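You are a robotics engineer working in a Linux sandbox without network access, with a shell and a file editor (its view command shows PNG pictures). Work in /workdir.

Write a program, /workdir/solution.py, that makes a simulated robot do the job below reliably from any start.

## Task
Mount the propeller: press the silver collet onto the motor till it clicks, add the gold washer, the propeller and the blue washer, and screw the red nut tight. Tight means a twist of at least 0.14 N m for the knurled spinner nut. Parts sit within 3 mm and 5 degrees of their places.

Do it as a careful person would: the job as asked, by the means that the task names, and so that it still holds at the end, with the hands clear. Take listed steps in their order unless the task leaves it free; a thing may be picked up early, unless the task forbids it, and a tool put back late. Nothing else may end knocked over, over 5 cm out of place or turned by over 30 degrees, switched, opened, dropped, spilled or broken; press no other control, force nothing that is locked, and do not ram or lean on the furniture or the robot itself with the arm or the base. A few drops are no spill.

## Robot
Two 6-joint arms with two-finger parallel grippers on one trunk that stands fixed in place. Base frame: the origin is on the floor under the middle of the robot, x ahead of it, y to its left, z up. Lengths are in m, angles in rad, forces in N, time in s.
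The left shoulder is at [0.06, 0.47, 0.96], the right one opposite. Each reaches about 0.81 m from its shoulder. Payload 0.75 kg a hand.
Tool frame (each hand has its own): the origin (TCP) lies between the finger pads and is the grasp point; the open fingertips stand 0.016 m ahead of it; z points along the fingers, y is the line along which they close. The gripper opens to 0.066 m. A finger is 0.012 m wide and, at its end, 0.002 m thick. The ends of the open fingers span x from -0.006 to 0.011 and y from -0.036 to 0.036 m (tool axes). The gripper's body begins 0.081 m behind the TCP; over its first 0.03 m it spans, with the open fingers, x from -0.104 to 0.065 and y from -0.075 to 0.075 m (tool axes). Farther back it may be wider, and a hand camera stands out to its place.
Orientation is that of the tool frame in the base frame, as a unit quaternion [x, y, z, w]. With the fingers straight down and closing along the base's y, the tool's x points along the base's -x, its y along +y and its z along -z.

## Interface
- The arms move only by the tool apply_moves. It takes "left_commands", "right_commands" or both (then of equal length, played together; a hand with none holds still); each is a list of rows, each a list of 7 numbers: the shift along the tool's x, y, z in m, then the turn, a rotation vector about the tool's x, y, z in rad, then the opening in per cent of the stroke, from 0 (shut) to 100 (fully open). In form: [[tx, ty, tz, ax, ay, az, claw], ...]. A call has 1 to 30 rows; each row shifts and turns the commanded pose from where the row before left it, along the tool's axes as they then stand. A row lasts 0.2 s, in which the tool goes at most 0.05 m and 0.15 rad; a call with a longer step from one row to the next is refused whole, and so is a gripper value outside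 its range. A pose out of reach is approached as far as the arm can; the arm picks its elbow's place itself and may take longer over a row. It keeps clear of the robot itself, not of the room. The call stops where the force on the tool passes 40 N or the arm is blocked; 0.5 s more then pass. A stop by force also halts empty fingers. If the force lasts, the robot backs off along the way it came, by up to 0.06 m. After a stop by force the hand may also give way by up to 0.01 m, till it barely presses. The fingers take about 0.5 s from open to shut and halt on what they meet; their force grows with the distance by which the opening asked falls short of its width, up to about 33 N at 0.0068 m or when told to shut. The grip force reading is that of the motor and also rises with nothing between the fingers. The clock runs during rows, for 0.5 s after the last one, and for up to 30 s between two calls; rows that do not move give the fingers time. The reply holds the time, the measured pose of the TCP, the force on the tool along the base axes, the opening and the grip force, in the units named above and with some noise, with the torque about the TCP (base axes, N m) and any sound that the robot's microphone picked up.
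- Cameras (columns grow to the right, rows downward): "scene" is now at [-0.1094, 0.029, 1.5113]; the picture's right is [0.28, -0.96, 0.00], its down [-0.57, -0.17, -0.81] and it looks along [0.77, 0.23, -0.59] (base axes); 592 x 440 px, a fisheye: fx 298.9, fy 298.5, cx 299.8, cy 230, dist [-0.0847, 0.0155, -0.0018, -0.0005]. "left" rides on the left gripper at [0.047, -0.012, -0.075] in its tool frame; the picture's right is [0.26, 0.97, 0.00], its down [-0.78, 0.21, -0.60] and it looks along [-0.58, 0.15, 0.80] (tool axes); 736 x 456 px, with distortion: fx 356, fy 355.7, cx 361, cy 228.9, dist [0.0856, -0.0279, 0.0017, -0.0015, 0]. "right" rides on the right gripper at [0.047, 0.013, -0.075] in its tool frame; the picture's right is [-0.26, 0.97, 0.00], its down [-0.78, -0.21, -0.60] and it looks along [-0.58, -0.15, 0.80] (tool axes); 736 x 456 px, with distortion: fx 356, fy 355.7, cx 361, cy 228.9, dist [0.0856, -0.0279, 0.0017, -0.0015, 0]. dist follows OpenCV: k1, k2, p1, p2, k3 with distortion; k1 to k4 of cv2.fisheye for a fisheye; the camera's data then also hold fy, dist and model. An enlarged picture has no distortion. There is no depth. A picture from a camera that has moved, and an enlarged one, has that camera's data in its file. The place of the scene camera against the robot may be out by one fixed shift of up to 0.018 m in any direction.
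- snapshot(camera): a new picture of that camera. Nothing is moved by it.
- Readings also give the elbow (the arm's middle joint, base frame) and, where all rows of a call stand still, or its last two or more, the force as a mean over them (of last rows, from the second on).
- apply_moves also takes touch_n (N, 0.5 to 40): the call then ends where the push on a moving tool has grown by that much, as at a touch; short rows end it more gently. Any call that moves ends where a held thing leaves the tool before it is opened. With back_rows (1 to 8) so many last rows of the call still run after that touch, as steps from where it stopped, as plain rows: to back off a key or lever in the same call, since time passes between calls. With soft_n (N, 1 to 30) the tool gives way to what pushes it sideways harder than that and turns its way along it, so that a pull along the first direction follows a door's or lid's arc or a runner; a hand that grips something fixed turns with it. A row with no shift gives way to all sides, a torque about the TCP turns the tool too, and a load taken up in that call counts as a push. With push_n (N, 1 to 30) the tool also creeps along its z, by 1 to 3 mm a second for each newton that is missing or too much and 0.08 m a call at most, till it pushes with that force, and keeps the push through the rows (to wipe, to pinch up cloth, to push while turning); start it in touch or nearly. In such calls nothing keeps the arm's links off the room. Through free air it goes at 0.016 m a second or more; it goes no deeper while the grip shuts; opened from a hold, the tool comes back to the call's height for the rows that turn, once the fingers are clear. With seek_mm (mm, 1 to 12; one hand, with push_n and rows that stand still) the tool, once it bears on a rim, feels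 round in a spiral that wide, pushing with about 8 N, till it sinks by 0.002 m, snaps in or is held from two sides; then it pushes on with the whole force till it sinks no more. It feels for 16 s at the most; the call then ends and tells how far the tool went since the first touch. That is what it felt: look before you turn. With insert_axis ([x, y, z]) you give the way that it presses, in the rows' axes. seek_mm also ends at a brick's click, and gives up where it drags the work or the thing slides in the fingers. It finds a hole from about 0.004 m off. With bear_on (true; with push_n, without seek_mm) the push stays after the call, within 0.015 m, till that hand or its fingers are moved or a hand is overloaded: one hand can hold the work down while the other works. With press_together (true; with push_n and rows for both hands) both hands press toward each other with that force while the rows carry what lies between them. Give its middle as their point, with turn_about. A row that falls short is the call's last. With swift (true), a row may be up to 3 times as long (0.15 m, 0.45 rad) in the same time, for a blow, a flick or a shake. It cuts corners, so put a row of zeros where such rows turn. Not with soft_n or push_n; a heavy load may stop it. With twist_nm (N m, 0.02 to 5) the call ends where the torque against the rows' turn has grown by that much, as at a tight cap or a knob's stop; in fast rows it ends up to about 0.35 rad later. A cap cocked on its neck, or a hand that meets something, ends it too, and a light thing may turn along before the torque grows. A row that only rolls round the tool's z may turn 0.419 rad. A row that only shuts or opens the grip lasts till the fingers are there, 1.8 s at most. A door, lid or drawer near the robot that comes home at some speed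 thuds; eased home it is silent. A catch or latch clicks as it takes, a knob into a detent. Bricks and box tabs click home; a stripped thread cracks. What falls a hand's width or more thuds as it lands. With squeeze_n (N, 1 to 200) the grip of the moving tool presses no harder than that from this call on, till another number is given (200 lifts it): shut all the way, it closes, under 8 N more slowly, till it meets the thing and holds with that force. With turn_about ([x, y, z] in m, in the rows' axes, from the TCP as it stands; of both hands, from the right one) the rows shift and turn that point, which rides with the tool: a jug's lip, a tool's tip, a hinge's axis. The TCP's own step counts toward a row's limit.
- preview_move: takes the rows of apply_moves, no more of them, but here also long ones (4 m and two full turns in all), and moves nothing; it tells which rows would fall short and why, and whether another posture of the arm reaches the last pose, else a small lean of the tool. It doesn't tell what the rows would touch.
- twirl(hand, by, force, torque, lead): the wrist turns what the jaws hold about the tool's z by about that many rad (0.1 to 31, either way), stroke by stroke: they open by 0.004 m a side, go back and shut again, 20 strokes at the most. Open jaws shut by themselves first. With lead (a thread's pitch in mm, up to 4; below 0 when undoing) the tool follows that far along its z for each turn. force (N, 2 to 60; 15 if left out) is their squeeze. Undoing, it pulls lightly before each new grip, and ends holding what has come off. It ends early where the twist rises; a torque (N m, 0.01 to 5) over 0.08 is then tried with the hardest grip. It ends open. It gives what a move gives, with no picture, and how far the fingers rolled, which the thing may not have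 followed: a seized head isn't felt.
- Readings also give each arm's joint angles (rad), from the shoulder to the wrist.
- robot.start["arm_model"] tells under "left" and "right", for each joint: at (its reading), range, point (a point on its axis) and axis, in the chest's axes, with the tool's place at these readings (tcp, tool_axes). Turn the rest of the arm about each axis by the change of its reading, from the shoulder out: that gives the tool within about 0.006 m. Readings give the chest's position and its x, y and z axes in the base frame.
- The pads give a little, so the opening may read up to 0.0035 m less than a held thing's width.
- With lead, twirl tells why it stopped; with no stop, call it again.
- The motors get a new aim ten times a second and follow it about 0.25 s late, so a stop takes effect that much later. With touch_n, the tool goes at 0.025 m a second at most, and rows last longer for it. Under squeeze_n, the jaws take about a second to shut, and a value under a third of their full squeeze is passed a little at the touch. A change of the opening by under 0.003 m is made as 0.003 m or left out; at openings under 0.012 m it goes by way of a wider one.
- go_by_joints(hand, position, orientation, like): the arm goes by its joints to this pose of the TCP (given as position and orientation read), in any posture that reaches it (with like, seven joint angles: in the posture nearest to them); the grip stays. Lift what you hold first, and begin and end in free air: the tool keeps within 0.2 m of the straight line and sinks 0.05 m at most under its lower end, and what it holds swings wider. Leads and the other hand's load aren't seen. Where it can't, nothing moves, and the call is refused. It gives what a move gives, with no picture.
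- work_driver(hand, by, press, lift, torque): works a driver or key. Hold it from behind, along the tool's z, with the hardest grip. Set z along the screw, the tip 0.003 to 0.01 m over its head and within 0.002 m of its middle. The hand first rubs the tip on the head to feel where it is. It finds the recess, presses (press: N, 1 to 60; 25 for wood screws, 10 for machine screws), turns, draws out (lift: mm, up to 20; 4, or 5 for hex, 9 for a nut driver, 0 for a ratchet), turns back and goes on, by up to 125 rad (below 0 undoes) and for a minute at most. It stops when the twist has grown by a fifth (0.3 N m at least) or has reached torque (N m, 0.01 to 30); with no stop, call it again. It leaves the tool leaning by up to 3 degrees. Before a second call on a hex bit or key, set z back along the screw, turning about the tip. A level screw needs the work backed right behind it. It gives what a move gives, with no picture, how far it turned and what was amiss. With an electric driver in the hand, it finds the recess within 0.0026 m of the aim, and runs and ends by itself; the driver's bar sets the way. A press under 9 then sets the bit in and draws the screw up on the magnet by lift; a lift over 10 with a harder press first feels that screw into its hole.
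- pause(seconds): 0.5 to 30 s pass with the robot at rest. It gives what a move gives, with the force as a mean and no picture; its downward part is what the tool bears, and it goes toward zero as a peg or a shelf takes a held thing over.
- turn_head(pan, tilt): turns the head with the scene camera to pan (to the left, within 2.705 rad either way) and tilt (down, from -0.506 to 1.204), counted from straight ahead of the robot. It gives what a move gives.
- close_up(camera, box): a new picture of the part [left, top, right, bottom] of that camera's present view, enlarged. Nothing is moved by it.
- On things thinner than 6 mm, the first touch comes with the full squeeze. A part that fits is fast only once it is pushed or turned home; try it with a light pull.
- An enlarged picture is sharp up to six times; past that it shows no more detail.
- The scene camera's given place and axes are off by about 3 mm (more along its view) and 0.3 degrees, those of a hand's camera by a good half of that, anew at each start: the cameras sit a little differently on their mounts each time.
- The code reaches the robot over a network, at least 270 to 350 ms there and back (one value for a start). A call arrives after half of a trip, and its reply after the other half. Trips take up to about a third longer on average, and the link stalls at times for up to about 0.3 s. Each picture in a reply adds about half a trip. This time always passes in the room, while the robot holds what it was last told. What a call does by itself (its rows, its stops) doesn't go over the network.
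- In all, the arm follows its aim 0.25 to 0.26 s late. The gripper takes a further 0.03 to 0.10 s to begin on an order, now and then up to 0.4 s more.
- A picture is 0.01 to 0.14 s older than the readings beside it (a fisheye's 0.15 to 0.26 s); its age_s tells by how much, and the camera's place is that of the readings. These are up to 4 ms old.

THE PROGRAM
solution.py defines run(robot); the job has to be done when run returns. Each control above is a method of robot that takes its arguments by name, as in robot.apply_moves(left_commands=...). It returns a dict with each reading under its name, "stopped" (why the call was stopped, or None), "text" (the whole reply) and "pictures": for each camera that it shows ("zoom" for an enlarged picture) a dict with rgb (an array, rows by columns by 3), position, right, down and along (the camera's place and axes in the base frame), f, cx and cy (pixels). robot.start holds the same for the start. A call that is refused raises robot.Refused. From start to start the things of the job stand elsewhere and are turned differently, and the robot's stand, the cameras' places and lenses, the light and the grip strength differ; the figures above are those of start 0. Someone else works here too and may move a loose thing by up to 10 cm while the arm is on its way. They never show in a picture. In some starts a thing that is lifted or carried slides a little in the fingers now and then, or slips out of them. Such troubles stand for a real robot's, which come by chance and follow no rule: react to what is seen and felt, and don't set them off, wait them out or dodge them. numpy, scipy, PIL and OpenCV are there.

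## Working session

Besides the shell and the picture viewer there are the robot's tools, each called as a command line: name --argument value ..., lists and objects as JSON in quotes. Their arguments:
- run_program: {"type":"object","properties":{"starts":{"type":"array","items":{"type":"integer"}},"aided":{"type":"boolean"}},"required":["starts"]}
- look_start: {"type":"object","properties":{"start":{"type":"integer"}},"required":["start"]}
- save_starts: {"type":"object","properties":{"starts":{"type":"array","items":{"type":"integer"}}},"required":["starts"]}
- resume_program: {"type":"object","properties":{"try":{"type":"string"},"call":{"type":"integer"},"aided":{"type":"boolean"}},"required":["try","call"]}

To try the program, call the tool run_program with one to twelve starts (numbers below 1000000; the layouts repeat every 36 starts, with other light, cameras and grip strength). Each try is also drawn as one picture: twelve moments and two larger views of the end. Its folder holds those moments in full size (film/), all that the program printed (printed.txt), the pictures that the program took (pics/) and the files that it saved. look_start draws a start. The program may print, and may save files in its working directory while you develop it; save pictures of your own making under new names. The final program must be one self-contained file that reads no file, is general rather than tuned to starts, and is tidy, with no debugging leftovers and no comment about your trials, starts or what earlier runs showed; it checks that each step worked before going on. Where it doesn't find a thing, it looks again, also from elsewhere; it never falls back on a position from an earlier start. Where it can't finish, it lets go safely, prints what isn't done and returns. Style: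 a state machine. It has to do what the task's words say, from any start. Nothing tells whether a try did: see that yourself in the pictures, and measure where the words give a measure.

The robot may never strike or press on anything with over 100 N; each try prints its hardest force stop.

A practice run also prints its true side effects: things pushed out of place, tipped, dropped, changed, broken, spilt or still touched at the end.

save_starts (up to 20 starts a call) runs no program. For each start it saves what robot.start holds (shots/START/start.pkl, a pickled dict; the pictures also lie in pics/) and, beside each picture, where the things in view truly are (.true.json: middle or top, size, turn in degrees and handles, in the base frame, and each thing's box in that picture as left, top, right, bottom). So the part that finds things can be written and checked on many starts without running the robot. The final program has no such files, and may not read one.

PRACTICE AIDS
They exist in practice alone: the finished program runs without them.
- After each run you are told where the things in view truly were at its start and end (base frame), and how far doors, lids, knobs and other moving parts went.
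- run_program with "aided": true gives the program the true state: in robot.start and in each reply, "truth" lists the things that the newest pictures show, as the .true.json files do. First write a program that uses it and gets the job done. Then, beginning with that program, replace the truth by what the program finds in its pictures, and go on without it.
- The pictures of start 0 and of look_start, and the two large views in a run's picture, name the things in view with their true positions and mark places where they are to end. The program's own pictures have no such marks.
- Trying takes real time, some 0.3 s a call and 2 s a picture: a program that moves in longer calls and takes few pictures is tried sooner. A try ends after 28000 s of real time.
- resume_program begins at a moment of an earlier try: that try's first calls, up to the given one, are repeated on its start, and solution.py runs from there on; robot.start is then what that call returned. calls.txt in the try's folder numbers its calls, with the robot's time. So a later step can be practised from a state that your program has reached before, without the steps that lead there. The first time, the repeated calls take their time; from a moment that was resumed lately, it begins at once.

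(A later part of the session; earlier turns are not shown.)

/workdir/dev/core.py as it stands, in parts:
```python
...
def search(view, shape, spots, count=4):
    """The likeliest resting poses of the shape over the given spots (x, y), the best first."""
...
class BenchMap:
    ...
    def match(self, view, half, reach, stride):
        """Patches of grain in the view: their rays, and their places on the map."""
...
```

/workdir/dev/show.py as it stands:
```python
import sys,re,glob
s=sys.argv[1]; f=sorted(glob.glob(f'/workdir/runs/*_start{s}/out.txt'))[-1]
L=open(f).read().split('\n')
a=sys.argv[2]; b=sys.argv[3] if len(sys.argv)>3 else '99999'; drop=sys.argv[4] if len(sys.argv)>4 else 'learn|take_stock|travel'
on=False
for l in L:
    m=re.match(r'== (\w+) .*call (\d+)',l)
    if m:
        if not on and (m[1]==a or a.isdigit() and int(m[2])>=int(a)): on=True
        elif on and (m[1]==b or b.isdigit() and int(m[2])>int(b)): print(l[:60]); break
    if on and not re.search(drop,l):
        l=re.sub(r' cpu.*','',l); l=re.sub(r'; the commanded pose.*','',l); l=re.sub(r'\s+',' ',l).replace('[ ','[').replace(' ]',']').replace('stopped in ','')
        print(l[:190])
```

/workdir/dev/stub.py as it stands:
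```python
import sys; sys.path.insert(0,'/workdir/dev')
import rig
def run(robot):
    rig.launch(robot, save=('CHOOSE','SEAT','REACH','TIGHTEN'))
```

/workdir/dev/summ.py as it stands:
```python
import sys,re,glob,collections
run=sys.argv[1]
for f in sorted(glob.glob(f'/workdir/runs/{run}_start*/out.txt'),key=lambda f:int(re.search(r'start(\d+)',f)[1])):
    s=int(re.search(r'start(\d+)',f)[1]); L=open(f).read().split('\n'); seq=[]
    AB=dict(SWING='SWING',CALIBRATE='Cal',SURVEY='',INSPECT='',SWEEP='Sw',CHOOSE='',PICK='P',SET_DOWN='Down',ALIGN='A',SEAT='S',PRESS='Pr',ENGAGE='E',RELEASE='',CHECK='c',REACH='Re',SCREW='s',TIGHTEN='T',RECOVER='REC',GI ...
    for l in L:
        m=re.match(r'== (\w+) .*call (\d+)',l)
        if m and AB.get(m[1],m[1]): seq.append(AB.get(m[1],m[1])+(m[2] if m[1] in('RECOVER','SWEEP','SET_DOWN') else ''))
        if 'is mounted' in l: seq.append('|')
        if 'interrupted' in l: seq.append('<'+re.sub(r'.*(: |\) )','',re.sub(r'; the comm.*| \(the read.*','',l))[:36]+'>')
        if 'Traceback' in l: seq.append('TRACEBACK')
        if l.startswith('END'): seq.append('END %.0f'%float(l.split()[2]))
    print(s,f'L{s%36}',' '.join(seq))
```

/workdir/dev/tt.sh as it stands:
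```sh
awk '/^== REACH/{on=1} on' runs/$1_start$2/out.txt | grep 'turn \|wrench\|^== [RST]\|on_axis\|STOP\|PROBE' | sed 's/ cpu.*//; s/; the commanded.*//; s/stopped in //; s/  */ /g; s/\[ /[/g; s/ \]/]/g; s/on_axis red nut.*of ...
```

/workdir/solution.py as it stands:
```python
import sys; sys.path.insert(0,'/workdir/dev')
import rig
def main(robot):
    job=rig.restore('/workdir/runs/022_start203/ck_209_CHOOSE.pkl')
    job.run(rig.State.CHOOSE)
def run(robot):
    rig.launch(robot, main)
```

```bash
cd /workdir; python3 dev/summ.py 023; sed -n 1,22p runs/023_start203/out.txt | cut -c1-190; bash dev/tt.sh 023 203 | tail -8; grep withst runs/023_start203/out.txt
```

```text
203 L23 SWING P Down32 P A S E c Re s s s s T c | END 969
== CHOOSE red nut call 0 clock 0 cpu 1 rss 113
== SWING red nut call 0 clock 0 cpu 4 rss 152
   [2] travel right via 0 q [-0.52, -0.24, 1.6, 0.0, 1.78, -0.52] left [-0.4 -0.4  0.3 -0.  -0.1 -0.3] w 66.0 
   [3] travel left via 0 q [-0.55, 0.31, 1.32, -0.1, 1.32, -2.2] left [ 0.   0.  -0.1 -0.   0.1 -0.3] w 0.0 
   [4] travel left via 0 q [-0.55, 0.43, 1.32, -0.1, 1.32, -2.2] left [-0.   0.3  0.1  0.  -0.  -0. ] w 0.0 
   [6] grip 0 F [-7.9  4.1 -3.1] Tq [-0.11, -0.1, 0.03] w 0.0 ff 21.3
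   [7] travel left via 0 q [-0.52, 0.77, 0.61, -0.1, 1.6, -2.2] left [ 0.   0.1  0.1  0.   0.1 -0. ] w 0.0 
== SURVEY red nut call 7 clock 550 cpu 16 rss 152
   [8] travel left via 0 q [0.52, -0.24, 1.6, -0.0, 1.78, 0.52] left [ 0.   0.2 -0.2  0.1  0.1  0.2] w 0.0 
   fit[take_stock] red nut: 533.0 78.6 15.0 tilt 89.9@-126 sup 0.23 cov 1.00 col 0.90 moved [ 0.1  0.3  0.1 -0.   0.   0.4] T[529 84 15 t90 y-126.0]  
== INSPECT red nut call 17 clock 556 cpu 19 rss 282
== CHOOSE red nut call 17 clock 556 cpu 19 rss 282
   plan red nut cost 2.3 right h 8.5 lean -40 sh 0.0 relay 509.3 10.1 19.5 tilt 0.0@0
== PICK red nut call 17 clock 556 cpu 22 rss 282
   [19] travel right via 0 q [0.85, 1.14, 0.54, 0.13, 0.58, -0.06] left [-0.3  0.1 -0.1  0.1 -0.4 -0.1] w 42.0 
   learn surprise [ 0.4 -0.2  0.1  0.1 -0.   0.1] rest [ 0.3 -0.   0.1  0.   0.1  0.1]
   [22] glide x1 left [ 0.9 -0.2 -0.3 -0.4  0.  -0.3] F [0.6 0.5 2. ] Tq [-0.11, 0.04, 0.01] w 42.0 
   learn surprise [ 0.3 -0.2  0.3 -0.   0.   0. ] rest [ 0.4 -0.1  0.2  0.   0.1  0.2]
   fit[pick] red nut: 532.2 77.5 15.2 tilt 90.2@-127 sup 0.37 cov 1.00 col 0.80 moved [-0.6 -0.9  0.5  0.2 -0.2 -0. ] T[529 84 15 t90 y-126.0]  f001
   [25] glide x1 left [ 1.9 -0.1  3.1  0.3 -0.3 -0.2] F [ 7.4  8.  -1.8] Tq [-0.08, 0.05, 0.01] w 42.0 
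   [26] settle x1 left [ 0.4  0.1  2.   0.1  0.2 -0. ] F [ 3.4  5.  -1.3] Tq [-0.12, 0.06, 0.0] w 42.0 
   [27] glide x1 left [ 1.1  0.2 -0.8 -0.   0.3 -0.1] F [-2.5 -1.7  0.5] Tq [0.08, -0.11, -0.02] w 42.0 
 [151] turn 53 off [-0.1 -0.3 1.] M 0.05 fr 0.01 w 28.6 T[158 t0 y-85.0] 
 [152] turn 80 off [-0.2 -0.3 0.9] M 0.05 fr 0.01 w 28.6 T[158 t0 y-112.0] 
 [153] turn 107 off [-0.3 0.1 0.5] M 0.07 fr 0.01 w 28.6 T[158 t0 y-139.0] 
 [154] turn 133 off [-0.4 0.1 0.6] M 0.03 fr 0.01 w 28.6 T[158 t0 y-165.0] 
 [155] turn 160 off [-0.2 0.3 0.3] M 0.11 fr 0.01 w 28.6 T[158 t0 y169.0] 
 [156] turn 187 off [-0.2 0.6 0.7] M 0.36 fr 0.01 w 28.8 T[158 t0 y147.0] 
 [160] turn 6 off [-0.1 0.4 0.3] M 0.40 fr 0.01 w 28.8 T[157 t0 y147.0] 
 seen [0.3 0.1 1.3] T[157 t0 y147.0] f011
The nut withstands a twist of 0.39 N m.
```

View /workdir/runs/023_start203/film.png

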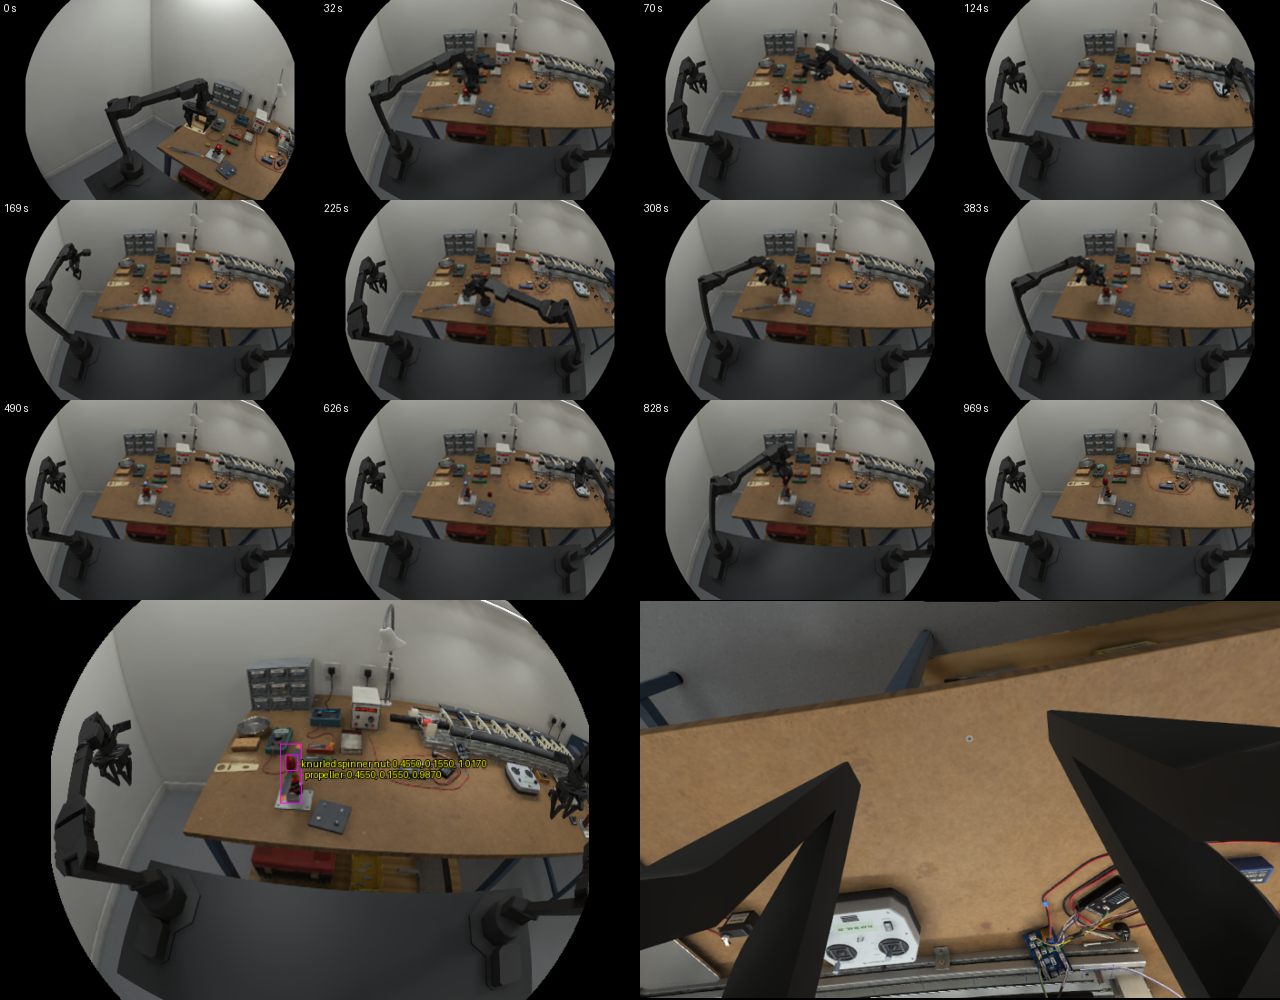

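```bash
cd /workdir; cp dev/stub.py solution.py
```

```text
(no output)
```

run_program --starts '[204,205,206,207,208,209,210,211,212,213,214,215]' --aided true

```text
start 204: the program ran to its end; ended at 1004 s after 380 calls; force stops 0; side effects: none; picture: runs/024_start204/film.png
truly, at the start (base frame, m): drive washer middle [0.314, -0.018, 0.867], turned 171.0 degrees; propeller middle [0.323, 0.144, 0.866], turned -107.0 degrees; prop washer middle [0.386, -0.161, 0.881], turned -89.0 degrees; collet middle [0.288, -0.074, 0.866], turned 167.0 degrees; knurled spinner nut middle [0.41, -0.214, 0.875], turned -142.0 degrees; peg block middle [0.413, -0.133, 0.872], turned -89.0 degrees; multimeter lead middle [0.565, 0.098, 0.868]; flight battery middle [0.59, -0.05, 0.876], turned -86.0 degrees; flight battery middle [0.566, -0.388, 0.876], turned -90.0 degrees; spare wing rib middle [0.55, 0.255, 0.862], turned -87.0 degrees; multimeter plug middle [0.623, 0.04, 0.864], turned 21.0 degrees; long black supply lead middle [0.604, -0.38, 0.863]
truly, at the end (base frame, m): drive washer middle [0.405, 0.005, 0.974], turned 147.0 degrees; propeller middle [0.405, 0.005, 0.987], turned -29.0 degrees; prop washer middle [0.405, 0.005, 0.995], turned 14.0 degrees; knurled spinner nut middle [0.405, 0.005, 1.018], turned 108.0 degrees; black battery lead middle [0.598, -0.534, 0.871]; red battery lead middle [0.601, -0.527, 0.871]; flight controller middle [0.613, -0.538, 0.869], turned 46.0 degrees; flight battery middle [0.566, -0.388, 0.876], turned -90.0 degrees; yellow data tail middle [0.635, -0.564, 0.895]; teal data tail middle [0.635, -0.566, 0.893]
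truly, parts that move: multimeter dial turns from -50 (shut) to 50 (open) degrees: -50 at the start, -50 to -50 on the way, -50 at the end

start 205: the program ran to its end; ended at 1185 s after 443 calls; force stops 0; side effects: none; picture: runs/024_start205/film.png
truly, at the start (base frame, m): drive washer middle [0.356, -0.184, 0.867], turned -179.0 degrees; propeller middle [0.358, 0.227, 0.866], turned 75.0 degrees; prop washer middle [0.346, -0.114, 0.881], turned -88.0 degrees; collet middle [0.467, -0.139, 0.866], turned 93.0 degrees; knurled spinner nut middle [0.396, -0.019, 0.874], turned -78.0 degrees; peg block middle [0.373, -0.086, 0.872], turned -88.0 degrees; multimeter lead middle [0.565, 0.148, 0.868]; flight battery middle [0.59, 0.0, 0.876], turned -86.0 degrees; multimeter plug middle [0.623, 0.09, 0.864], turned 21.0 degrees; spare wing rib middle [0.55, 0.305, 0.862], turned -87.0 degrees
truly, at the end (base frame, m): drive washer middle [0.405, 0.055, 0.974], turned 132.0 degrees; propeller middle [0.406, 0.055, 0.987], turned -79.0 degrees; prop washer middle [0.405, 0.056, 0.995], turned -99.0 degrees; knurled spinner nut middle [0.405, 0.055, 1.018], turned -10.0 degrees; black battery lead middle [0.598, -0.484, 0.871]; red battery lead middle [0.601, -0.477, 0.871]
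truly, parts that move: multimeter dial turns from -50 (shut) to 50 (open) degrees: -50 at the start, -50 to -50 on the way, -50 at the end; tweezers prong turns from 0 (shut) to 5 (open) degrees: -0 at the start, -0 to -0 on the way, -0 at the end

start 206: the program ran to its end; ended at 1126 s after 434 calls; force stops 0; side effects: none; picture: runs/024_start206/film.png
truly, at the start (base frame, m): drive washer middle [0.324, 0.046, 0.867], turned -126.0 degrees; propeller middle [0.38, 0.212, 0.866], turned 136.0 degrees; prop washer middle [0.347, -0.187, 0.881], turned -94.0 degrees; collet middle [0.457, -0.131, 0.866], turned -167.0 degrees; knurled spinner nut middle [0.404, 0.052, 0.883], turned -55.0 degrees; peg block middle [0.376, -0.162, 0.872], turned -94.0 degrees; multimeter lead middle [0.565, 0.098, 0.868]; spare wing rib middle [0.55, 0.255, 0.862], turned -87.0 degrees; flight battery middle [0.59, -0.05, 0.876], turned -86.0 degrees; multimeter plug middle [0.623, 0.04, 0.864], turned 21.0 degrees
truly, at the end (base frame, m): drive washer middle [0.405, 0.005, 0.974], turned -149.0 degrees; propeller middle [0.405, 0.005, 0.987], turned -12.0 degrees; prop washer middle [0.405, 0.005, 0.995], turned 6.0 degrees; knurled spinner nut middle [0.405, 0.005, 1.018], turned -60.0 degrees; black battery lead middle [0.598, -0.534, 0.871]; red battery lead middle [0.601, -0.527, 0.871]; flight controller middle [0.613, -0.538, 0.869], turned 46.0 degrees; flight battery middle [0.566, -0.388, 0.876], turned -90.0 degrees; yellow data tail middle [0.635, -0.564, 0.895]; teal data tail middle [0.635, -0.566, 0.893]; lilac data tail middle [0.637, -0.563, 0.891]
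truly, parts that move: multimeter dial turns from -50 (shut) to 50 (open) degrees: -50 at the start, -50 to -50 on the way, -50 at the end; tweezers prong turns from 0 (shut) to 5 (open) degrees: -0 at the start, -0 to -0 on the way, -0 at the end

start 207: the program ran to its end; ended at 1042 s after 398 calls; force stops 0; side effects: none; picture: runs/024_start207/film.png
truly, at the start (base frame, m): drive washer middle [0.469, 0.142, 0.875], turned -6.0 degrees; propeller middle [0.488, 0.306, 0.866], turned -38.0 degrees; prop washer middle [0.495, -0.082, 0.881], turned -127.0 degrees; collet middle [0.453, 0.063, 0.871], turned 162.0 degrees; knurled spinner nut middle [0.368, 0.012, 0.875], turned 66.0 degrees; peg block middle [0.532, -0.077, 0.872], turned -127.0 degrees
truly, at the end (base frame, m): drive washer middle [0.505, 0.105, 0.974], turned -72.0 degrees; propeller middle [0.505, 0.105, 0.987], turned -27.0 degrees; prop washer middle [0.505, 0.105, 0.995], turned -126.0 degrees; collet middle [0.505, 0.105, 0.986], turned 97.0 degrees; knurled spinner nut middle [0.505, 0.105, 1.017], turned -152.0 degrees
truly, parts that move: multimeter dial turns from -50 (shut) to 50 (open) degrees: -50 at the start, -50 to -50 on the way, -50 at the end

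start 208: the program ran to its end; ended at 987 s after 373 calls; force stops 0; side effects: none; picture: runs/024_start208/film.png
truly, at the start (base frame, m): drive washer middle [0.337, -0.291, 0.867], turned 58.0 degrees; propeller middle [0.386, 0.111, 0.866], turned -131.0 degrees; prop washer middle [0.4, -0.147, 0.881], turned -104.0 degrees; collet middle [0.267, -0.203, 0.866], turned 143.0 degrees; knurled spinner nut middle [0.381, -0.03, 0.883], turned 1.0 degrees; peg block middle [0.433, -0.127, 0.872], turned -104.0 degrees; multimeter lead middle [0.565, 0.098, 0.868]; flight battery middle [0.59, -0.05, 0.876], turned -86.0 degrees; spare wing rib middle [0.55, 0.255, 0.862], turned -87.0 degrees; flight battery middle [0.566, -0.388, 0.876], turned -90.0 degrees; battery plug middle [0.566, -0.424, 0.894], turned -90.0 degrees; multimeter plug middle [0.623, 0.04, 0.864], turned 21.0 degrees
truly, at the end (base frame, m): drive washer middle [0.405, 0.005, 0.974], turned 171.0 degrees; propeller middle [0.405, 0.005, 0.987], turned -40.0 degrees; prop washer middle [0.405, 0.005, 0.995], turned -13.0 degrees; knurled spinner nut middle [0.405, 0.005, 1.018], turned -38.0 degrees; black battery lead middle [0.598, -0.534, 0.871]; red battery lead middle [0.601, -0.527, 0.871]
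truly, parts that move: multimeter dial turns from -50 (shut) to 50 (open) degrees: -50 at the start, -50 to -50 on the way, -50 at the end

start 209: the program ran to its end; ended at 1075 s after 414 calls; force stops 0; side effects: none; picture: runs/024_start209/film.png
truly, at the start (base frame, m): drive washer middle [0.353, -0.268, 0.867], turned 56.0 degrees; propeller middle [0.398, 0.202, 0.866], turned 172.0 degrees; prop washer middle [0.308, -0.133, 0.881], turned -88.0 degrees; collet middle [0.391, -0.098, 0.873], turned 15.0 degrees; knurled spinner nut middle [0.486, -0.102, 0.875], turned 112.0 degrees; peg block middle [0.335, -0.106, 0.872], turned -88.0 degrees; multimeter lead middle [0.565, 0.098, 0.868]; flight battery middle [0.566, -0.388, 0.876], turned -90.0 degrees; spare wing rib middle [0.55, 0.255, 0.862], turned -87.0 degrees; battery plug middle [0.566, -0.424, 0.894], turned -90.0 degrees; flight battery middle [0.59, -0.05, 0.876], turned -86.0 degrees; multimeter plug middle [0.623, 0.04, 0.864], turned 21.0 degrees; long black supply lead middle [0.604, -0.38, 0.863]
truly, at the end (base frame, m): drive washer middle [0.405, 0.005, 0.974], turned 18.0 degrees; propeller middle [0.405, 0.005, 0.987], turned -153.0 degrees; prop washer middle [0.405, 0.005, 0.995], turned -154.0 degrees; knurled spinner nut middle [0.405, 0.005, 1.017], turned -47.0 degrees; black battery lead middle [0.598, -0.534, 0.871]; red battery lead middle [0.601, -0.527, 0.871]; flight controller middle [0.613, -0.538, 0.869], turned 46.0 degrees; flight battery middle [0.566, -0.388, 0.876], turned -90.0 degrees; yellow data tail middle [0.635, -0.564, 0.895]; teal data tail middle [0.635, -0.566, 0.893]
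truly, parts that move: multimeter dial turns from -50 (shut) to 50 (open) degrees: -50 at the start, -50 to -50 on the way, -50 at the end; tweezers prong turns from 0 (shut) to 5 (open) degrees: -0 at the start, -0 to -0 on the way, -0 at the end

start 210: the program ran to its end; ended at 897 s after 341 calls; force stops 0; side effects: none; picture: runs/024_start210/film.png
truly, at the start (base frame, m): drive washer middle [0.429, 0.198, 0.875], turned 9.0 degrees; propeller middle [0.386, 0.369, 0.866], turned 12.0 degrees; prop washer middle [0.32, -0.044, 0.881], turned -99.0 degrees; collet middle [0.416, 0.085, 0.87], turned 174.0 degrees; knurled spinner nut middle [0.472, 0.009, 0.875], turned 69.0 degrees; multimeter lead middle [0.565, 0.248, 0.868]; spare wing rib middle [0.55, 0.405, 0.862], turned -87.0 degrees; peg block middle [0.351, -0.022, 0.872], turned -99.0 degrees; black battery lead middle [0.598, -0.384, 0.871]; multimeter plug middle [0.623, 0.19, 0.864], turned 21.0 degrees; flight battery middle [0.59, 0.1, 0.876], turned -86.0 degrees; red battery lead middle [0.601, -0.377, 0.871]; yellow data tail middle [0.635, -0.414, 0.895]; teal data tail middle [0.635, -0.416, 0.893]; flight controller middle [0.613, -0.388, 0.869], turned 46.0 degrees; lilac data tail middle [0.637, -0.413, 0.891]
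truly, at the end (base frame, m): drive washer middle [0.405, 0.155, 0.974], turned 11.0 degrees; propeller middle [0.405, 0.155, 0.987], turned 41.0 degrees; prop washer middle [0.405, 0.155, 0.995], turned -155.0 degrees; knurled spinner nut middle [0.405, 0.155, 1.017], turned 129.0 degrees; transmitter switch middle [0.579, -0.745, 0.905], turned to -12.0 degrees (shut -12.0, open 12.0); spare wing rib middle [0.55, 0.405, 0.862], turned -87.0 degrees
truly, parts that move: multimeter dial turns from -50 (shut) to 50 (open) degrees: -50 at the start, -50 to -50 on the way, -50 at the end; transmitter switch turns from -12 (shut) to 12 (open) degrees: -12 at the start, -12 to -12 on the way, -12 at the end; tweezers prong turns from 0 (shut) to 5 (open) degrees: -0 at the start, -0 to -0 on the way, -0 at the end

start 211: the program ran to its end; ended at 843 s after 312 calls; force stops 0; side effects: none; picture: runs/024_start211/film.png
truly, at the start (base frame, m): drive washer middle [0.282, -0.01, 0.867], turned -17.0 degrees; propeller middle [0.336, 0.183, 0.866], turned -88.0 degrees; prop washer middle [0.349, -0.101, 0.881], turned -94.0 degrees; collet middle [0.475, -0.072, 0.866], turned 127.0 degrees; knurled spinner nut middle [0.28, 0.111, 0.874], turned 149.0 degrees; peg block middle [0.377, -0.076, 0.872], turned -94.0 degrees; multimeter lead middle [0.565, 0.198, 0.868]; flight battery middle [0.59, 0.05, 0.876], turned -86.0 degrees; flight battery middle [0.566, -0.288, 0.876], turned -90.0 degrees; battery plug middle [0.566, -0.324, 0.894], turned -90.0 degrees
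truly, at the end (base frame, m): drive washer middle [0.405, 0.105, 0.974], turned -68.0 degrees; propeller middle [0.405, 0.105, 0.987], turned -79.0 degrees; prop washer middle [0.405, 0.105, 0.995], turned -162.0 degrees; knurled spinner nut middle [0.405, 0.105, 1.018], turned 93.0 degrees; transmitter switch middle [0.579, -0.795, 0.905], turned to -12.0 degrees (shut -12.0, open 12.0)
truly, parts that move: multimeter dial turns from -50 (shut) to 50 (open) degrees: -50 at the start, -50 to -50 on the way, -50 at the end; transmitter switch turns from -12 (shut) to 12 (open) degrees: -12 at the start, -12 to -12 on the way, -12 at the end; tweezers prong turns from 0 (shut) to 5 (open) degrees: -0 at the start, -0 to -0 on the way, -0 at the end

start 212: the program ran to its end; ended at 1048 s after 402 calls; force stops 0; side effects: none; picture: runs/024_start212/film.png
truly, at the start (base frame, m): drive washer middle [0.487, 0.095, 0.867], turned 60.0 degrees; propeller middle [0.494, 0.198, 0.866], turned -168.0 degrees; prop washer middle [0.409, -0.192, 0.881], turned -98.0 degrees; collet middle [0.508, 0.159, 0.866], turned 1.0 degrees; knurled spinner nut middle [0.378, 0.123, 0.875], turned -91.0 degrees; peg block middle [0.44, -0.17, 0.872], turned -98.0 degrees
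truly, at the end (base frame, m): drive washer middle [0.505, 0.005, 0.974], turned 60.0 degrees; propeller middle [0.505, 0.005, 0.987], turned 96.0 degrees; prop washer middle [0.505, 0.005, 0.995], turned 7.0 degrees; collet middle [0.505, 0.005, 0.986], turned 86.0 degrees; knurled spinner nut middle [0.505, 0.005, 1.017], turned -89.0 degrees
truly, parts that move: multimeter dial turns from -50 (shut) to 50 (open) degrees: -50 at the start, -50 to -50 on the way, -50 at the end

start 213: the program ran to its end; ended at 1008 s after 373 calls; force stops 0; side effects: none; picture: runs/024_start213/film.png
truly, at the start (base frame, m): drive washer middle [0.433, 0.008, 0.875], turned -66.0 degrees; propeller middle [0.426, 0.253, 0.866], turned -177.0 degrees; prop washer middle [0.438, -0.123, 0.881], turned -92.0 degrees; collet middle [0.334, 0.186, 0.866], turned -117.0 degrees; knurled spinner nut middle [0.378, -0.195, 0.875], turned 83.0 degrees; peg block middle [0.466, -0.097, 0.872], turned -92.0 degrees; multimeter lead middle [0.615, 0.147, 0.868]; spare wing rib middle [0.6, 0.305, 0.862], turned -87.0 degrees
truly, at the end (base frame, m): drive washer middle [0.455, 0.055, 0.974], turned -4.0 degrees; propeller middle [0.455, 0.055, 0.987], turned -178.0 degrees; prop washer middle [0.454, 0.055, 0.995], turned 17.0 degrees; knurled spinner nut middle [0.455, 0.055, 1.017], turned -72.0 degrees
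truly, parts that move: multimeter dial turns from -50 (shut) to 50 (open) degrees: -50 at the start, -50 to -50 on the way, -50 at the end

start 214: the program ran to its end; ended at 1057 s after 376 calls; force stops 0; side effects: none; picture: runs/024_start214/film.png
truly, at the start (base frame, m): drive washer middle [0.286, -0.206, 0.867], turned -132.0 degrees; propeller middle [0.391, 0.148, 0.866], turned 48.0 degrees; prop washer middle [0.312, -0.116, 0.881], turned -109.0 degrees; collet middle [0.324, -0.054, 0.875], turned -53.0 degrees; knurled spinner nut middle [0.459, -0.115, 0.875], turned -122.0 degrees; peg block middle [0.346, -0.099, 0.872], turned -109.0 degrees; flight battery middle [0.566, -0.388, 0.876], turned -90.0 degrees; flight battery middle [0.59, -0.05, 0.876], turned -86.0 degrees; spare wing rib middle [0.55, 0.255, 0.862], turned -87.0 degrees
truly, at the end (base frame, m): drive washer middle [0.405, 0.005, 0.974], turned -74.0 degrees; propeller middle [0.405, 0.005, 0.987], turned 173.0 degrees; prop washer middle [0.405, 0.005, 0.995], turned -110.0 degrees; knurled spinner nut middle [0.405, 0.005, 1.017], turned -60.0 degrees; black battery lead middle [0.598, -0.534, 0.871]; red battery lead middle [0.601, -0.527, 0.871]; flight controller middle [0.613, -0.538, 0.869], turned 46.0 degrees; flight battery middle [0.566, -0.388, 0.876], turned -90.0 degrees
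truly, parts that move: multimeter dial turns from -50 (shut) to 50 (open) degrees: -50 at the start, -50 to -50 on the way, -50 at the end; tweezers prong turns from 0 (shut) to 5 (open) degrees: -0 at the start, -0 to -0 on the way, -0 at the end

start 215: the program ran to its end; ended at 934 s after 356 calls; force stops 1, the hardest at 40 N; side effects: none; picture: runs/024_start215/film.png
truly, at the start (base frame, m): drive washer middle [0.301, 0.227, 0.867], turned 37.0 degrees; propeller middle [0.375, 0.375, 0.866], turned 151.0 degrees; prop washer middle [0.443, -0.01, 0.881], turned -100.0 degrees; collet middle [0.304, 0.299, 0.866], turned 125.0 degrees; knurled spinner nut middle [0.335, 0.112, 0.875], turned 58.0 degrees; black battery lead middle [0.598, -0.384, 0.871]; red battery lead middle [0.601, -0.377, 0.871]; yellow data tail middle [0.635, -0.414, 0.895]; teal data tail middle [0.635, -0.416, 0.893]; flight controller middle [0.613, -0.388, 0.869], turned 46.0 degrees; lilac data tail middle [0.637, -0.413, 0.891]; black heat-shrink middle [0.653, -0.449, 0.904], turned -90.0 degrees; blue tape wrap middle [0.619, -0.489, 0.863], turned -166.0 degrees; receiver plug middle [0.629, -0.434, 0.868], turned 46.0 degrees; red supply lead middle [0.646, -0.485, 0.88]; black supply lead middle [0.649, -0.488, 0.88]
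truly, at the end (base frame, m): drive washer middle [0.405, 0.155, 0.974], turned -164.0 degrees; propeller middle [0.405, 0.155, 0.987], turned -41.0 degrees; prop washer middle [0.405, 0.155, 0.995], turned 176.0 degrees; knurled spinner nut middle [0.405, 0.155, 1.017], turned 136.0 degrees; transmitter switch middle [0.579, -0.745, 0.905], turned to -12.0 degrees (shut -12.0, open 12.0); spare wing rib middle [0.55, 0.405, 0.862], turned -87.0 degrees
truly, parts that move: multimeter dial turns from -50 (shut) to 50 (open) degrees: -50 at the start, -50 to -50 on the way, -50 at the end; transmitter switch turns from -12 (shut) to 12 (open) degrees: -12 at the start, -12 to -12 on the way, -12 at the end
```

```bash
cd /workdir; python3 dev/summ.py 024; grep -h "withstands" runs/024_start*/out.txt | awk '{printf "%s ",$7}'
```

```text
204 L24 Cal P A S Pr c | P P A S c | P A S c | P A S c | P <the held thing left the tool> REC232 c P A S E c Re s s s s T c | END 1003
205 L25 Cal P Down66 c P A S Pr c | P A S c | P Down206 P A S c | P A S A S c | P A S E c Re s s s T c | END 1184
206 L26 Cal P Down65 P A S Pr c | P A S c | P Down185 P A S c | P A S c | P A S E c Re s s s T c | END 1125
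207 L27 Cal P Down72 P A S Pr c | P A S c | P A S c | P A S A S c | P A S E c Re s s s T c | END 1041
208 L28 Cal P A S Pr c | P A S c | P Down136 P A S c | P A S c | P A S E c Re s s s s T c | END 986
209 L29 Cal P Down74 P A S Pr c | P A S c | P A S c | P A S c | P Down249 P A S E c Re s s s T c | END 1074
210 L30 Cal P Down59 P A A S Pr c | P A S c | P A S c | P A S c | P A S E c Re s s s T c | END 896
211 L31 Cal P A S Pr c | P A S c | P A S c | P A S c | P A S E c Re s s s T c | END 842
212 L32 Cal P Down65 P A S Pr c | P A S c | P A S c | P A S c | P A S E c Re s s s T c | END 1047
213 L33 Cal P Down66 P A S Pr c | P A S c | P A S c | P A S c | P A S E c Re s s s T c | END 1008
214 L34 Cal P Down61 P A S Pr c | P A S c | P A S c | P A S c | P A S E c Re s s s T c | END 1056
215 L35 Cal P A S Pr c | P A S c | P Down138 P A S A S c | P A S c | P A S E c Re s s s T c | END 933
0.26 0.28 0.30 0.52 0.29 0.28 0.36 0.26 0.32 0.39 0.46 0.42 
```

```bash
cd /workdir; grep -n "40\.[0-9] N\|40 N\|force on the tool" runs/024_start215/out.txt | cut -c1-250; grep -l -i crack runs/02[2-4]*/out.txt; python3 dev/show.py 215 160 200 'learn|travel|SURVEY|INSPECT' | cut -c1-180; echo; python3 dev/show.py 205 60 110 'learn|travel|SURVEY|glide|settle' | cut -c1-180 | head -24; echo;  python3 dev/show.py 204 215 262 'learn|travel|SURVEY|settle' | cut -c1-180
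```

```text
41:   [59] STOP stopped in row 1 (left hand): the force on the tool passed its limit at 40 N (the readings are from after the stop); the commanded pose is now the measured one
== CHOOSE red nut call 162 clock 407
 plan propeller cost 0.0 left h 9.0 lean -30 sh 0.0 
== PICK propeller call 162 clock 407
 fit[pick] propeller: 373.5 376.9 5.7 tilt 0.2@37 sup 0.54 cov 0.99 col 0.70 moved [0.4 0.3 -0.4 -0. -0.2 0.] T[375 375 6 t0 y151.0] f016
 [167] glide x1 left [-1. 0.5 0. -0. -0.1 -0.] F [0. -1.2 1.8] Tq [0.07, 0.09, -0.04] w 33.9 
 [167] settle x0 left [-1. 0.5 0. -0. -0.1 -0.] F [0. -1.2 1.8] Tq [0.07, 0.09, -0.04] w 33.9 
 [168] glide x1 left [0.4 -0.6 0.1 0. -0.2 0.1] F [0.2 -0.1 1.8] Tq [0.03, 0.11, 0.03] w 33.9 
 [168] settle x0 left [0.4 -0.6 -0.9 0. -0.2 0.1] F [0.2 -0.1 1.8] Tq [0.03, 0.11, 0.03] w 33.9 
 [169] grip 0 F [1.7 -0.4 3.8] Tq [0.04, 0.11, 0.03] w 21.0 ff 25.6
 [170] glide x1 left [-1. 0.4 0.4 0.1 0.2 -0.2] F [0.7 0. -3.1] Tq [-0.08, -0.1, 0.02] w 21.0 
== ALIGN propeller call 170 clock 436
 in_fingers propeller: 400.7 158.6 174.1 tilt 0.3@83 sup 0.48 cov 1.00 col 0.46 moved(tool) [-2.2 2.2 1.9 -0.3 -0.1 -0.2] T[403 158 177 t1 y-22.0] f017
== SEAT propeller call 175 clock 449
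 [176] glide x1 left [1.7 1.1 4. -0.2 -0.4 0.1] F [0.7 0.1 2.] Tq [0.04, 0.12, 0.04] w 21.0 | held [-1.9 -1.1 154.] tilt 0.4
 [177] settle x1 left [0.1 -0.1 4.6 -0.4 -0.4 -0.1] F [-1.2 0.8 0.7] Tq [0.1, 0.07, 0.06] w 21.0 | held [-0.3 0.3 152.4] tilt 0.6
 [178] seek 20s F [-3.2 5.5 9.5] Tq [-0.03, -0.1, -0.06] w 20.4 | held [2.2 -4.5 117.] tilt 0.8
 [180] glide x2 left [0.2 -0.7 2.3 -0.1 -0.2 -0.4] F [0.6 -1.4 -2.7] Tq [-0.08, -0.08, -0.01] w 20.4 | held [1.9 -3.7 159.7] tilt 0.6
== ALIGN propeller call 180 clock 480
 in_fingers propeller: 398.8 159.5 178.6 tilt 0.9@-4 sup 0.50 cov 1.00 col 0.46 moved(tool) [-0.6 -0. -1.8 -0.3 -0.8 -0.2] T[401 158 181 t1 y-33.0] f018
== SEAT propeller call 184 clock 483
 [185] glide x1 left [0.1 0.8 3.2 -0.4 -0.7 -0.1] F [0.1 -1. 1.5] Tq [0.02, 0.1, 0.07] w 20.4 | held [-0.3 -0.7 154.8] tilt 0.8
 [185] settle x0 left [0.1 0.8 2.2 -0.4 -0.7 0.] F [0.1 -1. 1.5] Tq [0.02, 0.1, 0.07] w 20.4 | held [-0.3 -0.7 154.8] tilt 0.8
 [186] seek 21s F [12.6 -7.4 4.3] Tq [-0.03, 0.03, 0.05] w 20.4 | held [-0.1 -2.6 118.3] tilt 0.8
 in_fingers propeller: 402.0 156.7 124.6 tilt 0.2@-174 sup 0.44 cov 1.00 col 0.41 moved(tool) [-0.1 -0.1 -0.5 -0.2 -0.8 -0.1] T[404 155 127 t1 y-37.0] f019
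== RELEASE propeller call 189 clock 508
 [191] grip 34 F [0.7 -1.1 1.2] Tq [0.04, 0.09, 0.07] w 34.5 ff 0.1
== CHECK propeller call 192 clock 516
 on_axis propeller: 402.4 156.9 126.2 tilt 0.4@117 sup 0.28 cov 0.98 col 0.66 off seat [0. 0.1 -0.7] T[405 155 127 t0 y-36.0] f020
The propeller is mounted.
 fit[take_stock] blue washer: 440.0 -8.5 21.2 tilt 1.5@-22 sup 0.29 cov 1.00 col 0.95 moved [0. -0.2 -0.3 0.7 -0. -0.] T[443 -10 21 t0 y-100.0] 
 fit[take_stock] red nut: 292.0 41.5 13.3 tilt 103.6@-164 sup 0.31 cov 1.00 col 0.91 moved [0.1 0.1 -0.4 -0.2 0.5 0.2] T[295 39 13 t104 y142.0] 
== INSPECT propeller call 204 clock 528 cpu 105 rss 295

== SET_DOWN silver collet call 66 clock 221
 in_fingers silver collet: 431.8 -206.0 45.8 tilt 99.2@-108 sup 0.32 cov 1.00 col 0.78 moved(tool) [-0.3 0.5 -1.5 0. 3. -0.1] T[435 -205 46 t100 y-41.0] f007
 [74] push -3 F [3.1 1.6 9.6] Tq [-0.03, 0.1, -0.01] w 10.6 
 [75] grip 24 F [2.4 0.1 7.3] Tq [-0.07, 0.16, 0.02] w 23.6 ff 0.1
 fit[take_stock] gold washer: 352.3 -184.8 6.6 tilt 1.0@-12 sup 0.30 cov 1.00 col 0.88 moved [0.2 0.1 -0.2 0. 0.8 0.] T[356 -184 7 t0 y-179.0] 
 fit[take_stock] propeller: 356.5 225.8 5.8 tilt 0.8@24 sup 0.28 cov 0.97 col 0.64 moved [0.2 0. -0.2 -0.4 0.6 0.] T[358 227 6 t0 y75.0] 
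 fit[take_stock] blue washer: 343.4 -114.9 21.3 tilt 2.2@5 sup 0.28 cov 0.98 col 0.95 moved [0.1 0.1 -0.2 0.4 0.3 -0.] T[346 -114 21 t0 y-88.0] 
 fit[take_stock] red nut: 393.1 -20.3 14.1 tilt 102.3@4 sup 0.23 cov 1.00 col 0.81 moved [0.1 0.1 -0.9 0.2 -1.8 0.1] T[396 -19 14 t104 y-78.0] 
== INSPECT silver collet call 85 clock 250
 tri silver collet: 429.6 -204.8 9.8 tilt 86.6@66 sc 0.06 T[435 -205 6 t96 y-31.0] f008
 tri silver collet: 364.4 16.2 14.9 tilt 98.9@95 sc 0.03 T[435 -205 6 t96 y-31.0] f009
 tri silver collet: 355.7 210.8 6.3 tilt 96.0@-101 sc 0.03 T[435 -205 6 t96 y-31.0] f010
== CHECK silver collet call 97 clock 306
 on_axis silver collet: 402.6 53.7 128.1 tilt 0.7@-11 sup 0.06 cov 0.81 col 0.09 off seat [-0.1 0.1 2.1] T[435 -205 6 t96 y-31.0] f011
 fit[take_stock] gold washer: 352.3 -184.7 6.6 tilt 1.0@-3 sup 0.30 cov 1.00 col 0.89 moved [0.2 0.1 -0.2 -0.1 0.8 0.] T[356 -184 7 t0 y-179.0] 
 fit[take_stock] propeller: 356.6 225.8 5.8 tilt 0.7@26 sup 0.28 cov 0.97 col 0.64 moved [0.2 0.1 -0.2 -0.4 0.5 0.] T[358 227 6 t0 y75.0] 
 fit[take_stock] blue washer: 343.5 -114.9 21.3 tilt 2.2@1 sup 0.28 cov 0.98 col 0.94 moved [0.1 0.1 -0.2 0.5 0.3 -0.] 
 fit[take_stock] red nut: 393.1 -20.3 14.1 tilt 102.2@4 sup 0.24 cov 1.00 col 0.79 moved [0.1 0.1 -0.9 0.2 -1.8 0.1] T[396 -19 14 t104 y-78.0] 
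== INSPECT silver collet call 107 clock 319
 tri silver collet: 430.9 -206.0 6.4 tilt 95.5@-111 sc 0.23 T[435 -205 6 t96 y-31.0] f012
== CHOOSE silver collet call 111 clock 345 cpu 108 rss 353

== INSPECT blue washer call 220 clock 587
== CHOOSE blue washer call 220 clock 587
 plan red nut cost 1.5 right h 8.5 lean -55 sh 0.0 
== PICK red nut call 220 clock 587
 [224] glide x1 left [1.2 0.6 0.5 -0. -0.5 -0.1] F [0.2 0.3 2.7] Tq [-0.04, 0.09, 0.08] w 42.2 
 fit[pick] red nut: 408.4 -219.1 15.6 tilt 89.8@-143 sup 0.46 cov 1.00 col 0.88 moved [-0.6 -0.6 0.3 -0.1 0.1 -0.2] T[410 -214 15 t90 y-142.0] f023
 [227] glide x1 left [-0.2 0.9 0.1 -0. 0.1 0.2] F [1.6 -0.2 2.3] Tq [-0.05, 0.14, 0.09] w 42.2 
 [228] glide x1 left [-1.4 -0.5 -0.2 -0. 0.2 0.1] F [0.5 0.5 2.4] Tq [-0.03, 0.08, 0.05] w 42.2 
 [231] grip 0 F [1.6 0.1 3.] Tq [0.04, 0.09, 0.05] w 28.9 ff 32.2
 [232] STOP row 9 (right hand): the held thing left the tool
PICK was interrupted: row 9 (right hand): the held thing left the tool
== RECOVER red nut call 232 clock 619
 [233] grip 12 F [0.8 0.2 1.] Tq [-0.06, 0.02, 0.01] w 12.2 ff 0.0
== CHECK red nut call 235 clock 624
 on_axis red nut: 406.7 0.4 160.6 tilt 0.9@53 sup 0.06 cov 0.45 col 0.00 off seat [-0.1 -0.8 3.6] T[378 -308 14 t104 y-43.0] f024
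== INSPECT red nut call 246 clock 629
 tri red nut: 375.9 -311.7 13.6 tilt 104.8@93 sc 0.36 T[378 -308 14 t104 y-43.0] f025
== CHOOSE red nut call 249 clock 646
 plan red nut cost 0.2 right h 8.5 lean -50 sh -3.5 
== PICK red nut call 249 clock 646
 [254] glide x1 left [-0.6 -1.3 0.5 0. -0.2 -0.2] F [0. 0.8 1.3] Tq [-0.12, 0.06, -0.09] w 42.2 
 fit[pick] red nut: 375.8 -310.5 13.6 tilt 104.5@93 sup 0.45 cov 1.00 col 0.93 moved [-0.2 1.1 -0.1 0.3 -0.1 -0.3] T[378 -308 14 t104 y-43.0] f026
 [257] glide x1 left [1.2 -0.3 1.8 0.1 -0.1 -0.1] F [0. -0.2 2.6] Tq [-0.09, 0.06, -0.03] w 42.2 
 [258] glide x1 left [1.1 0.2 1. -0.4 0.1 0.2] F [1.3 1.1 2.] Tq [-0.11, 0.05, -0.07] w 42.2 
 [259] grip 0 F [1. 1.8 3.5] Tq [0.05, 0.01, 0.0] w 28.1 ff 33.4
 [260] glide x1 left [0.6 -0.2 1. -0.5 -0. -0.2] F [0.3 -0.6 -3.3] Tq [0.13, 0.0, 0.01] w 28.1 
== ALIGN red nut call 260 clock 673
 in_fingers red nut: 404.4 0.2 191.2 tilt 1.5@110 sup 0.34 cov 1.00 col 0.95 moved(tool) [0.2 -0.3 2.1 0.4 -1. 0.4] T[402 4 191 t1 y105.0] f027
== SEAT red nut call 265 clock 682 cpu 119 rss 295
```

```bash
cd /workdir; sed -n 28,52p runs/024_start215/out.txt | cut -c1-200; grep -h "push -\(2[0-9]\|3[0-9]\)" runs/02[0-4]*/out.txt | cut -c1-150
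```

```text
   [46] travel left via 2 q [-0.7, 0.52, 1.32, -0.59, 1.23, -1.57] left [-0.2  0.1  0.1 -0.2 -0.2 -0.1] w 66.0 
   learn surprise [-0.1  0.   0.3 -0.1 -0.  -0. ] rest [-0.   0.1  0.2 -0.1  0.  -0. ]
   tri red nut: 332.9 114.7 14.9 tilt 89.8@58 sc 0.49 T[335 112 15 t90 y58.0]  f005
== CHOOSE  call 48 clock 152 cpu 59 rss 295
   plan silver collet cost 1.6 left h 15.0 lean 55 sh 0.0 
== PICK silver collet call 48 clock 152 cpu 59 rss 295
   [49] travel left via 2 q [-0.19, 0.34, 1.9, -0.68, 1.35, -0.74] left [ 0.2  0.4  0.2 -0.3  0.3 -0. ] w 23.7 
   learn surprise [ 0.5 -0.2 -0.4  0.1  0.1 -0.1] rest [ 0.2  0.  -0.1  0.   0.1 -0.1]
   fit[pick] silver collet: 300.8 301.8 5.2 tilt 97.1@49 sup 0.24 cov 0.73 col 0.71 moved [-0.5  0.4 -0.6 -0.5  0.5  0.6] T[304 299 6 t96 y125.0]  f006
   [52] glide x1 left [-1.4  0.3  0.8 -0.3  0.2  0.1] F [ 0.5 -0.4  1.5] Tq [0.0, 0.12, -0.08] w 23.7 
   [52] settle x0 left [-1.4  0.3  0.8 -0.3  0.2  0.1] F [ 0.5 -0.4  1.5] Tq [0.0, 0.12, -0.08] w 23.7 
   [53] glide x1 left [-0.5  0.  -1.4  0.2 -0.  -0.1] F [ 0.4 -0.1  4.4] Tq [0.0, 0.13, -0.1] w 23.7 
   [58] settle x5 left [-0.6 -0.1 -2.3  0.4 -0.2 -0.5] F [-2.3  4.4 20.4] Tq [0.04, 0.24, 0.02] w 23.7 
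   [59] STOP stopped in row 1 (left hand): the force on the tool passed its limit at 40 N (the readings are from after the stop); the commanded pose is now the measured one
   [59] grip 0 F [-1.3 -0.4  0. ] Tq [0.05, -0.07, 0.05] w 18.0 ff 3.8
   [60] grip 24 F [-2.   0.   1.5] Tq [0.02, -0.09, 0.03] w 24.3 ff 0.1
   [66] settle x6 left [-0.6  0.7 -2.5  0.4 -0.3 -0.5] F [-1.2  0.6 18.8] Tq [0.02, 0.2, -0.04] w 24.6 
   [67] grip 0 F [-4.1  1.7 19. ] Tq [-0.04, 0.12, -0.02] w 10.5 ff 25.7
   [68] glide x1 left [ 1.4 -1.9  0.9 -0.5  0.3  0.6] F [ 1.1 -1.1 -2.3] Tq [-0.02, -0.08, 0.11] w 10.5 
== ALIGN silver collet call 68 clock 190 cpu 60 rss 295
   [70] travel left via 2 q [-0.42, 0.23, 1.76, -1.15, 0.84, 1.64] left [ 0.1  0.1 -0.1 -0.5  0.   0.5] w 10.5 
   learn surprise [-0.8  0.1  0.4  0.1 -0.1  0.1] rest [-0.3  0.1  0.2  0.1 -0.   0. ]
   in_fingers silver collet: 400.8 156.8 159.6 tilt 1.4@160 sup 0.28 cov 0.99 col 0.69 moved(tool) [ 1.1  1.8  4.3 -0.6 -1.4  0.9] T[403 155 159 t2 y78.0]  f007
== SEAT silver collet call 73 clock 201 cpu 63 rss 295
   [74] glide x1 left [-1.5  0.7  1.6 -0.3  0.1  0.3] F [-2.2  0.7  0.7] Tq [0.05, -0.06, 0.09] w 10.5 | held [  1.4  -0.6 124.4] tilt 0.3
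   [79] push -21 F [ 4.8  6.9 20.9] Tq [0.15, -0.2, 0.04] w 10.5 HEARD snap | held [-1.1 -1.1 98.9] tilt 0.4
   [74] push -21 F [ 4.1  5.6 21.2] Tq [0.44, -0.14, -0.09] w 10.6 HEARD snap | held [ 0.4 -2.4 99. ] tilt 0.8
   [79] push -21 F [ 3.8  4.4 20.2] Tq [0.27, -0.11, -0.03] w 10.6 HEARD snap | held [ -0.   -0.7 100.5] tilt 0.5
   [116] push -21 F [ 5.5  7.2 19.2] Tq [0.14, -0.05, -0.01] w 10.5 HEARD snap | held [ 0.2 -2.2 99.5] tilt 0.3
   [85] push -21 F [ 2.7 -1.5 19.9] Tq [-0.14, -0.08, -0.11] w 10.5 HEARD snap | held [ 2.3 -0.3 97.7] tilt 0.6
```

```bash
cd /workdir; python3 - <<'E'
import glob,re,collections
import numpy as np
D=collections.defaultdict(list)
for f in sorted(glob.glob('runs/02[024]_start*/out.txt')):
    st=None;prev=None
    for l in open(f):
        m=re.match(r'== (\w+) (\w+)?',l)
        if m: st=m[1],m[2]
        m=re.search(r'\] (\w+) .*F \[([^\]]*)\]',l)
        if m and st:
            F=[float(x) for x in m[2].split()]
            if st[0]=='PICK' and m[1]=='grip' and ' grip 0 ' in l: D['pick',st[1]].append((prev,F[2]))
            if m[1]=='settle' and st[0]!='PICK': D['settle',st[0]].append((0,F[2]))
            if m[1] in('glide','push') and st[0]=='SET_DOWN': D[m[1],st[0]].append((0,F[2]))
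            prev=F[2]
for k,v in D.items():
    v=np.array(v); print(k,len(v),'before',np.sort(v[:,0])[-6:],'after',np.sort(v[:,1])[-6:])
E
```

```text
('pick', 'silver') 54 before [13.2 14.1 18.8 20.4 20.5 22.7] after [12.3 13.9 15.4 19.  19.9 23.1]
('settle', 'SEAT') 187 before [0. 0. 0. 0. 0. 0.] after [2.3 2.4 2.6 2.7 2.7 2.8]
('pick', 'gold') 36 before [2.8 2.8 3.7 4.  4.1 4.2] after [5.2 5.3 6.  6.3 6.4 6.4]
('pick', 'propeller') 36 before [ 4.5  4.6  4.8  5.  10.7 15.7] after [5.6 5.7 6.7 6.9 7.1 8.3]
('pick', 'blue') 36 before [2.3 2.3 2.3 2.4 2.4 2.4] after [3.9 4.  4.4 4.7 4.8 4.9]
('pick', 'red') 53 before [2.7 2.8 3.1 3.2 3.7 5.2] after [5.5 5.8 6.8 7.  7.7 8.2]
('settle', 'REACH') 66 before [0. 0. 0. 0. 0. 0.] after [1.8 2.3 2.3 2.5 3.  3.5]
('glide', 'SET_DOWN') 60 before [0. 0. 0. 0. 0. 0.] after [7.6 8.3 8.3 8.6 9.6 9.7]
('push', 'SET_DOWN') 30 before [0. 0. 0. 0. 0. 0.] after [ 8.2  9.2  9.3  9.6  9.6 10.2]
```

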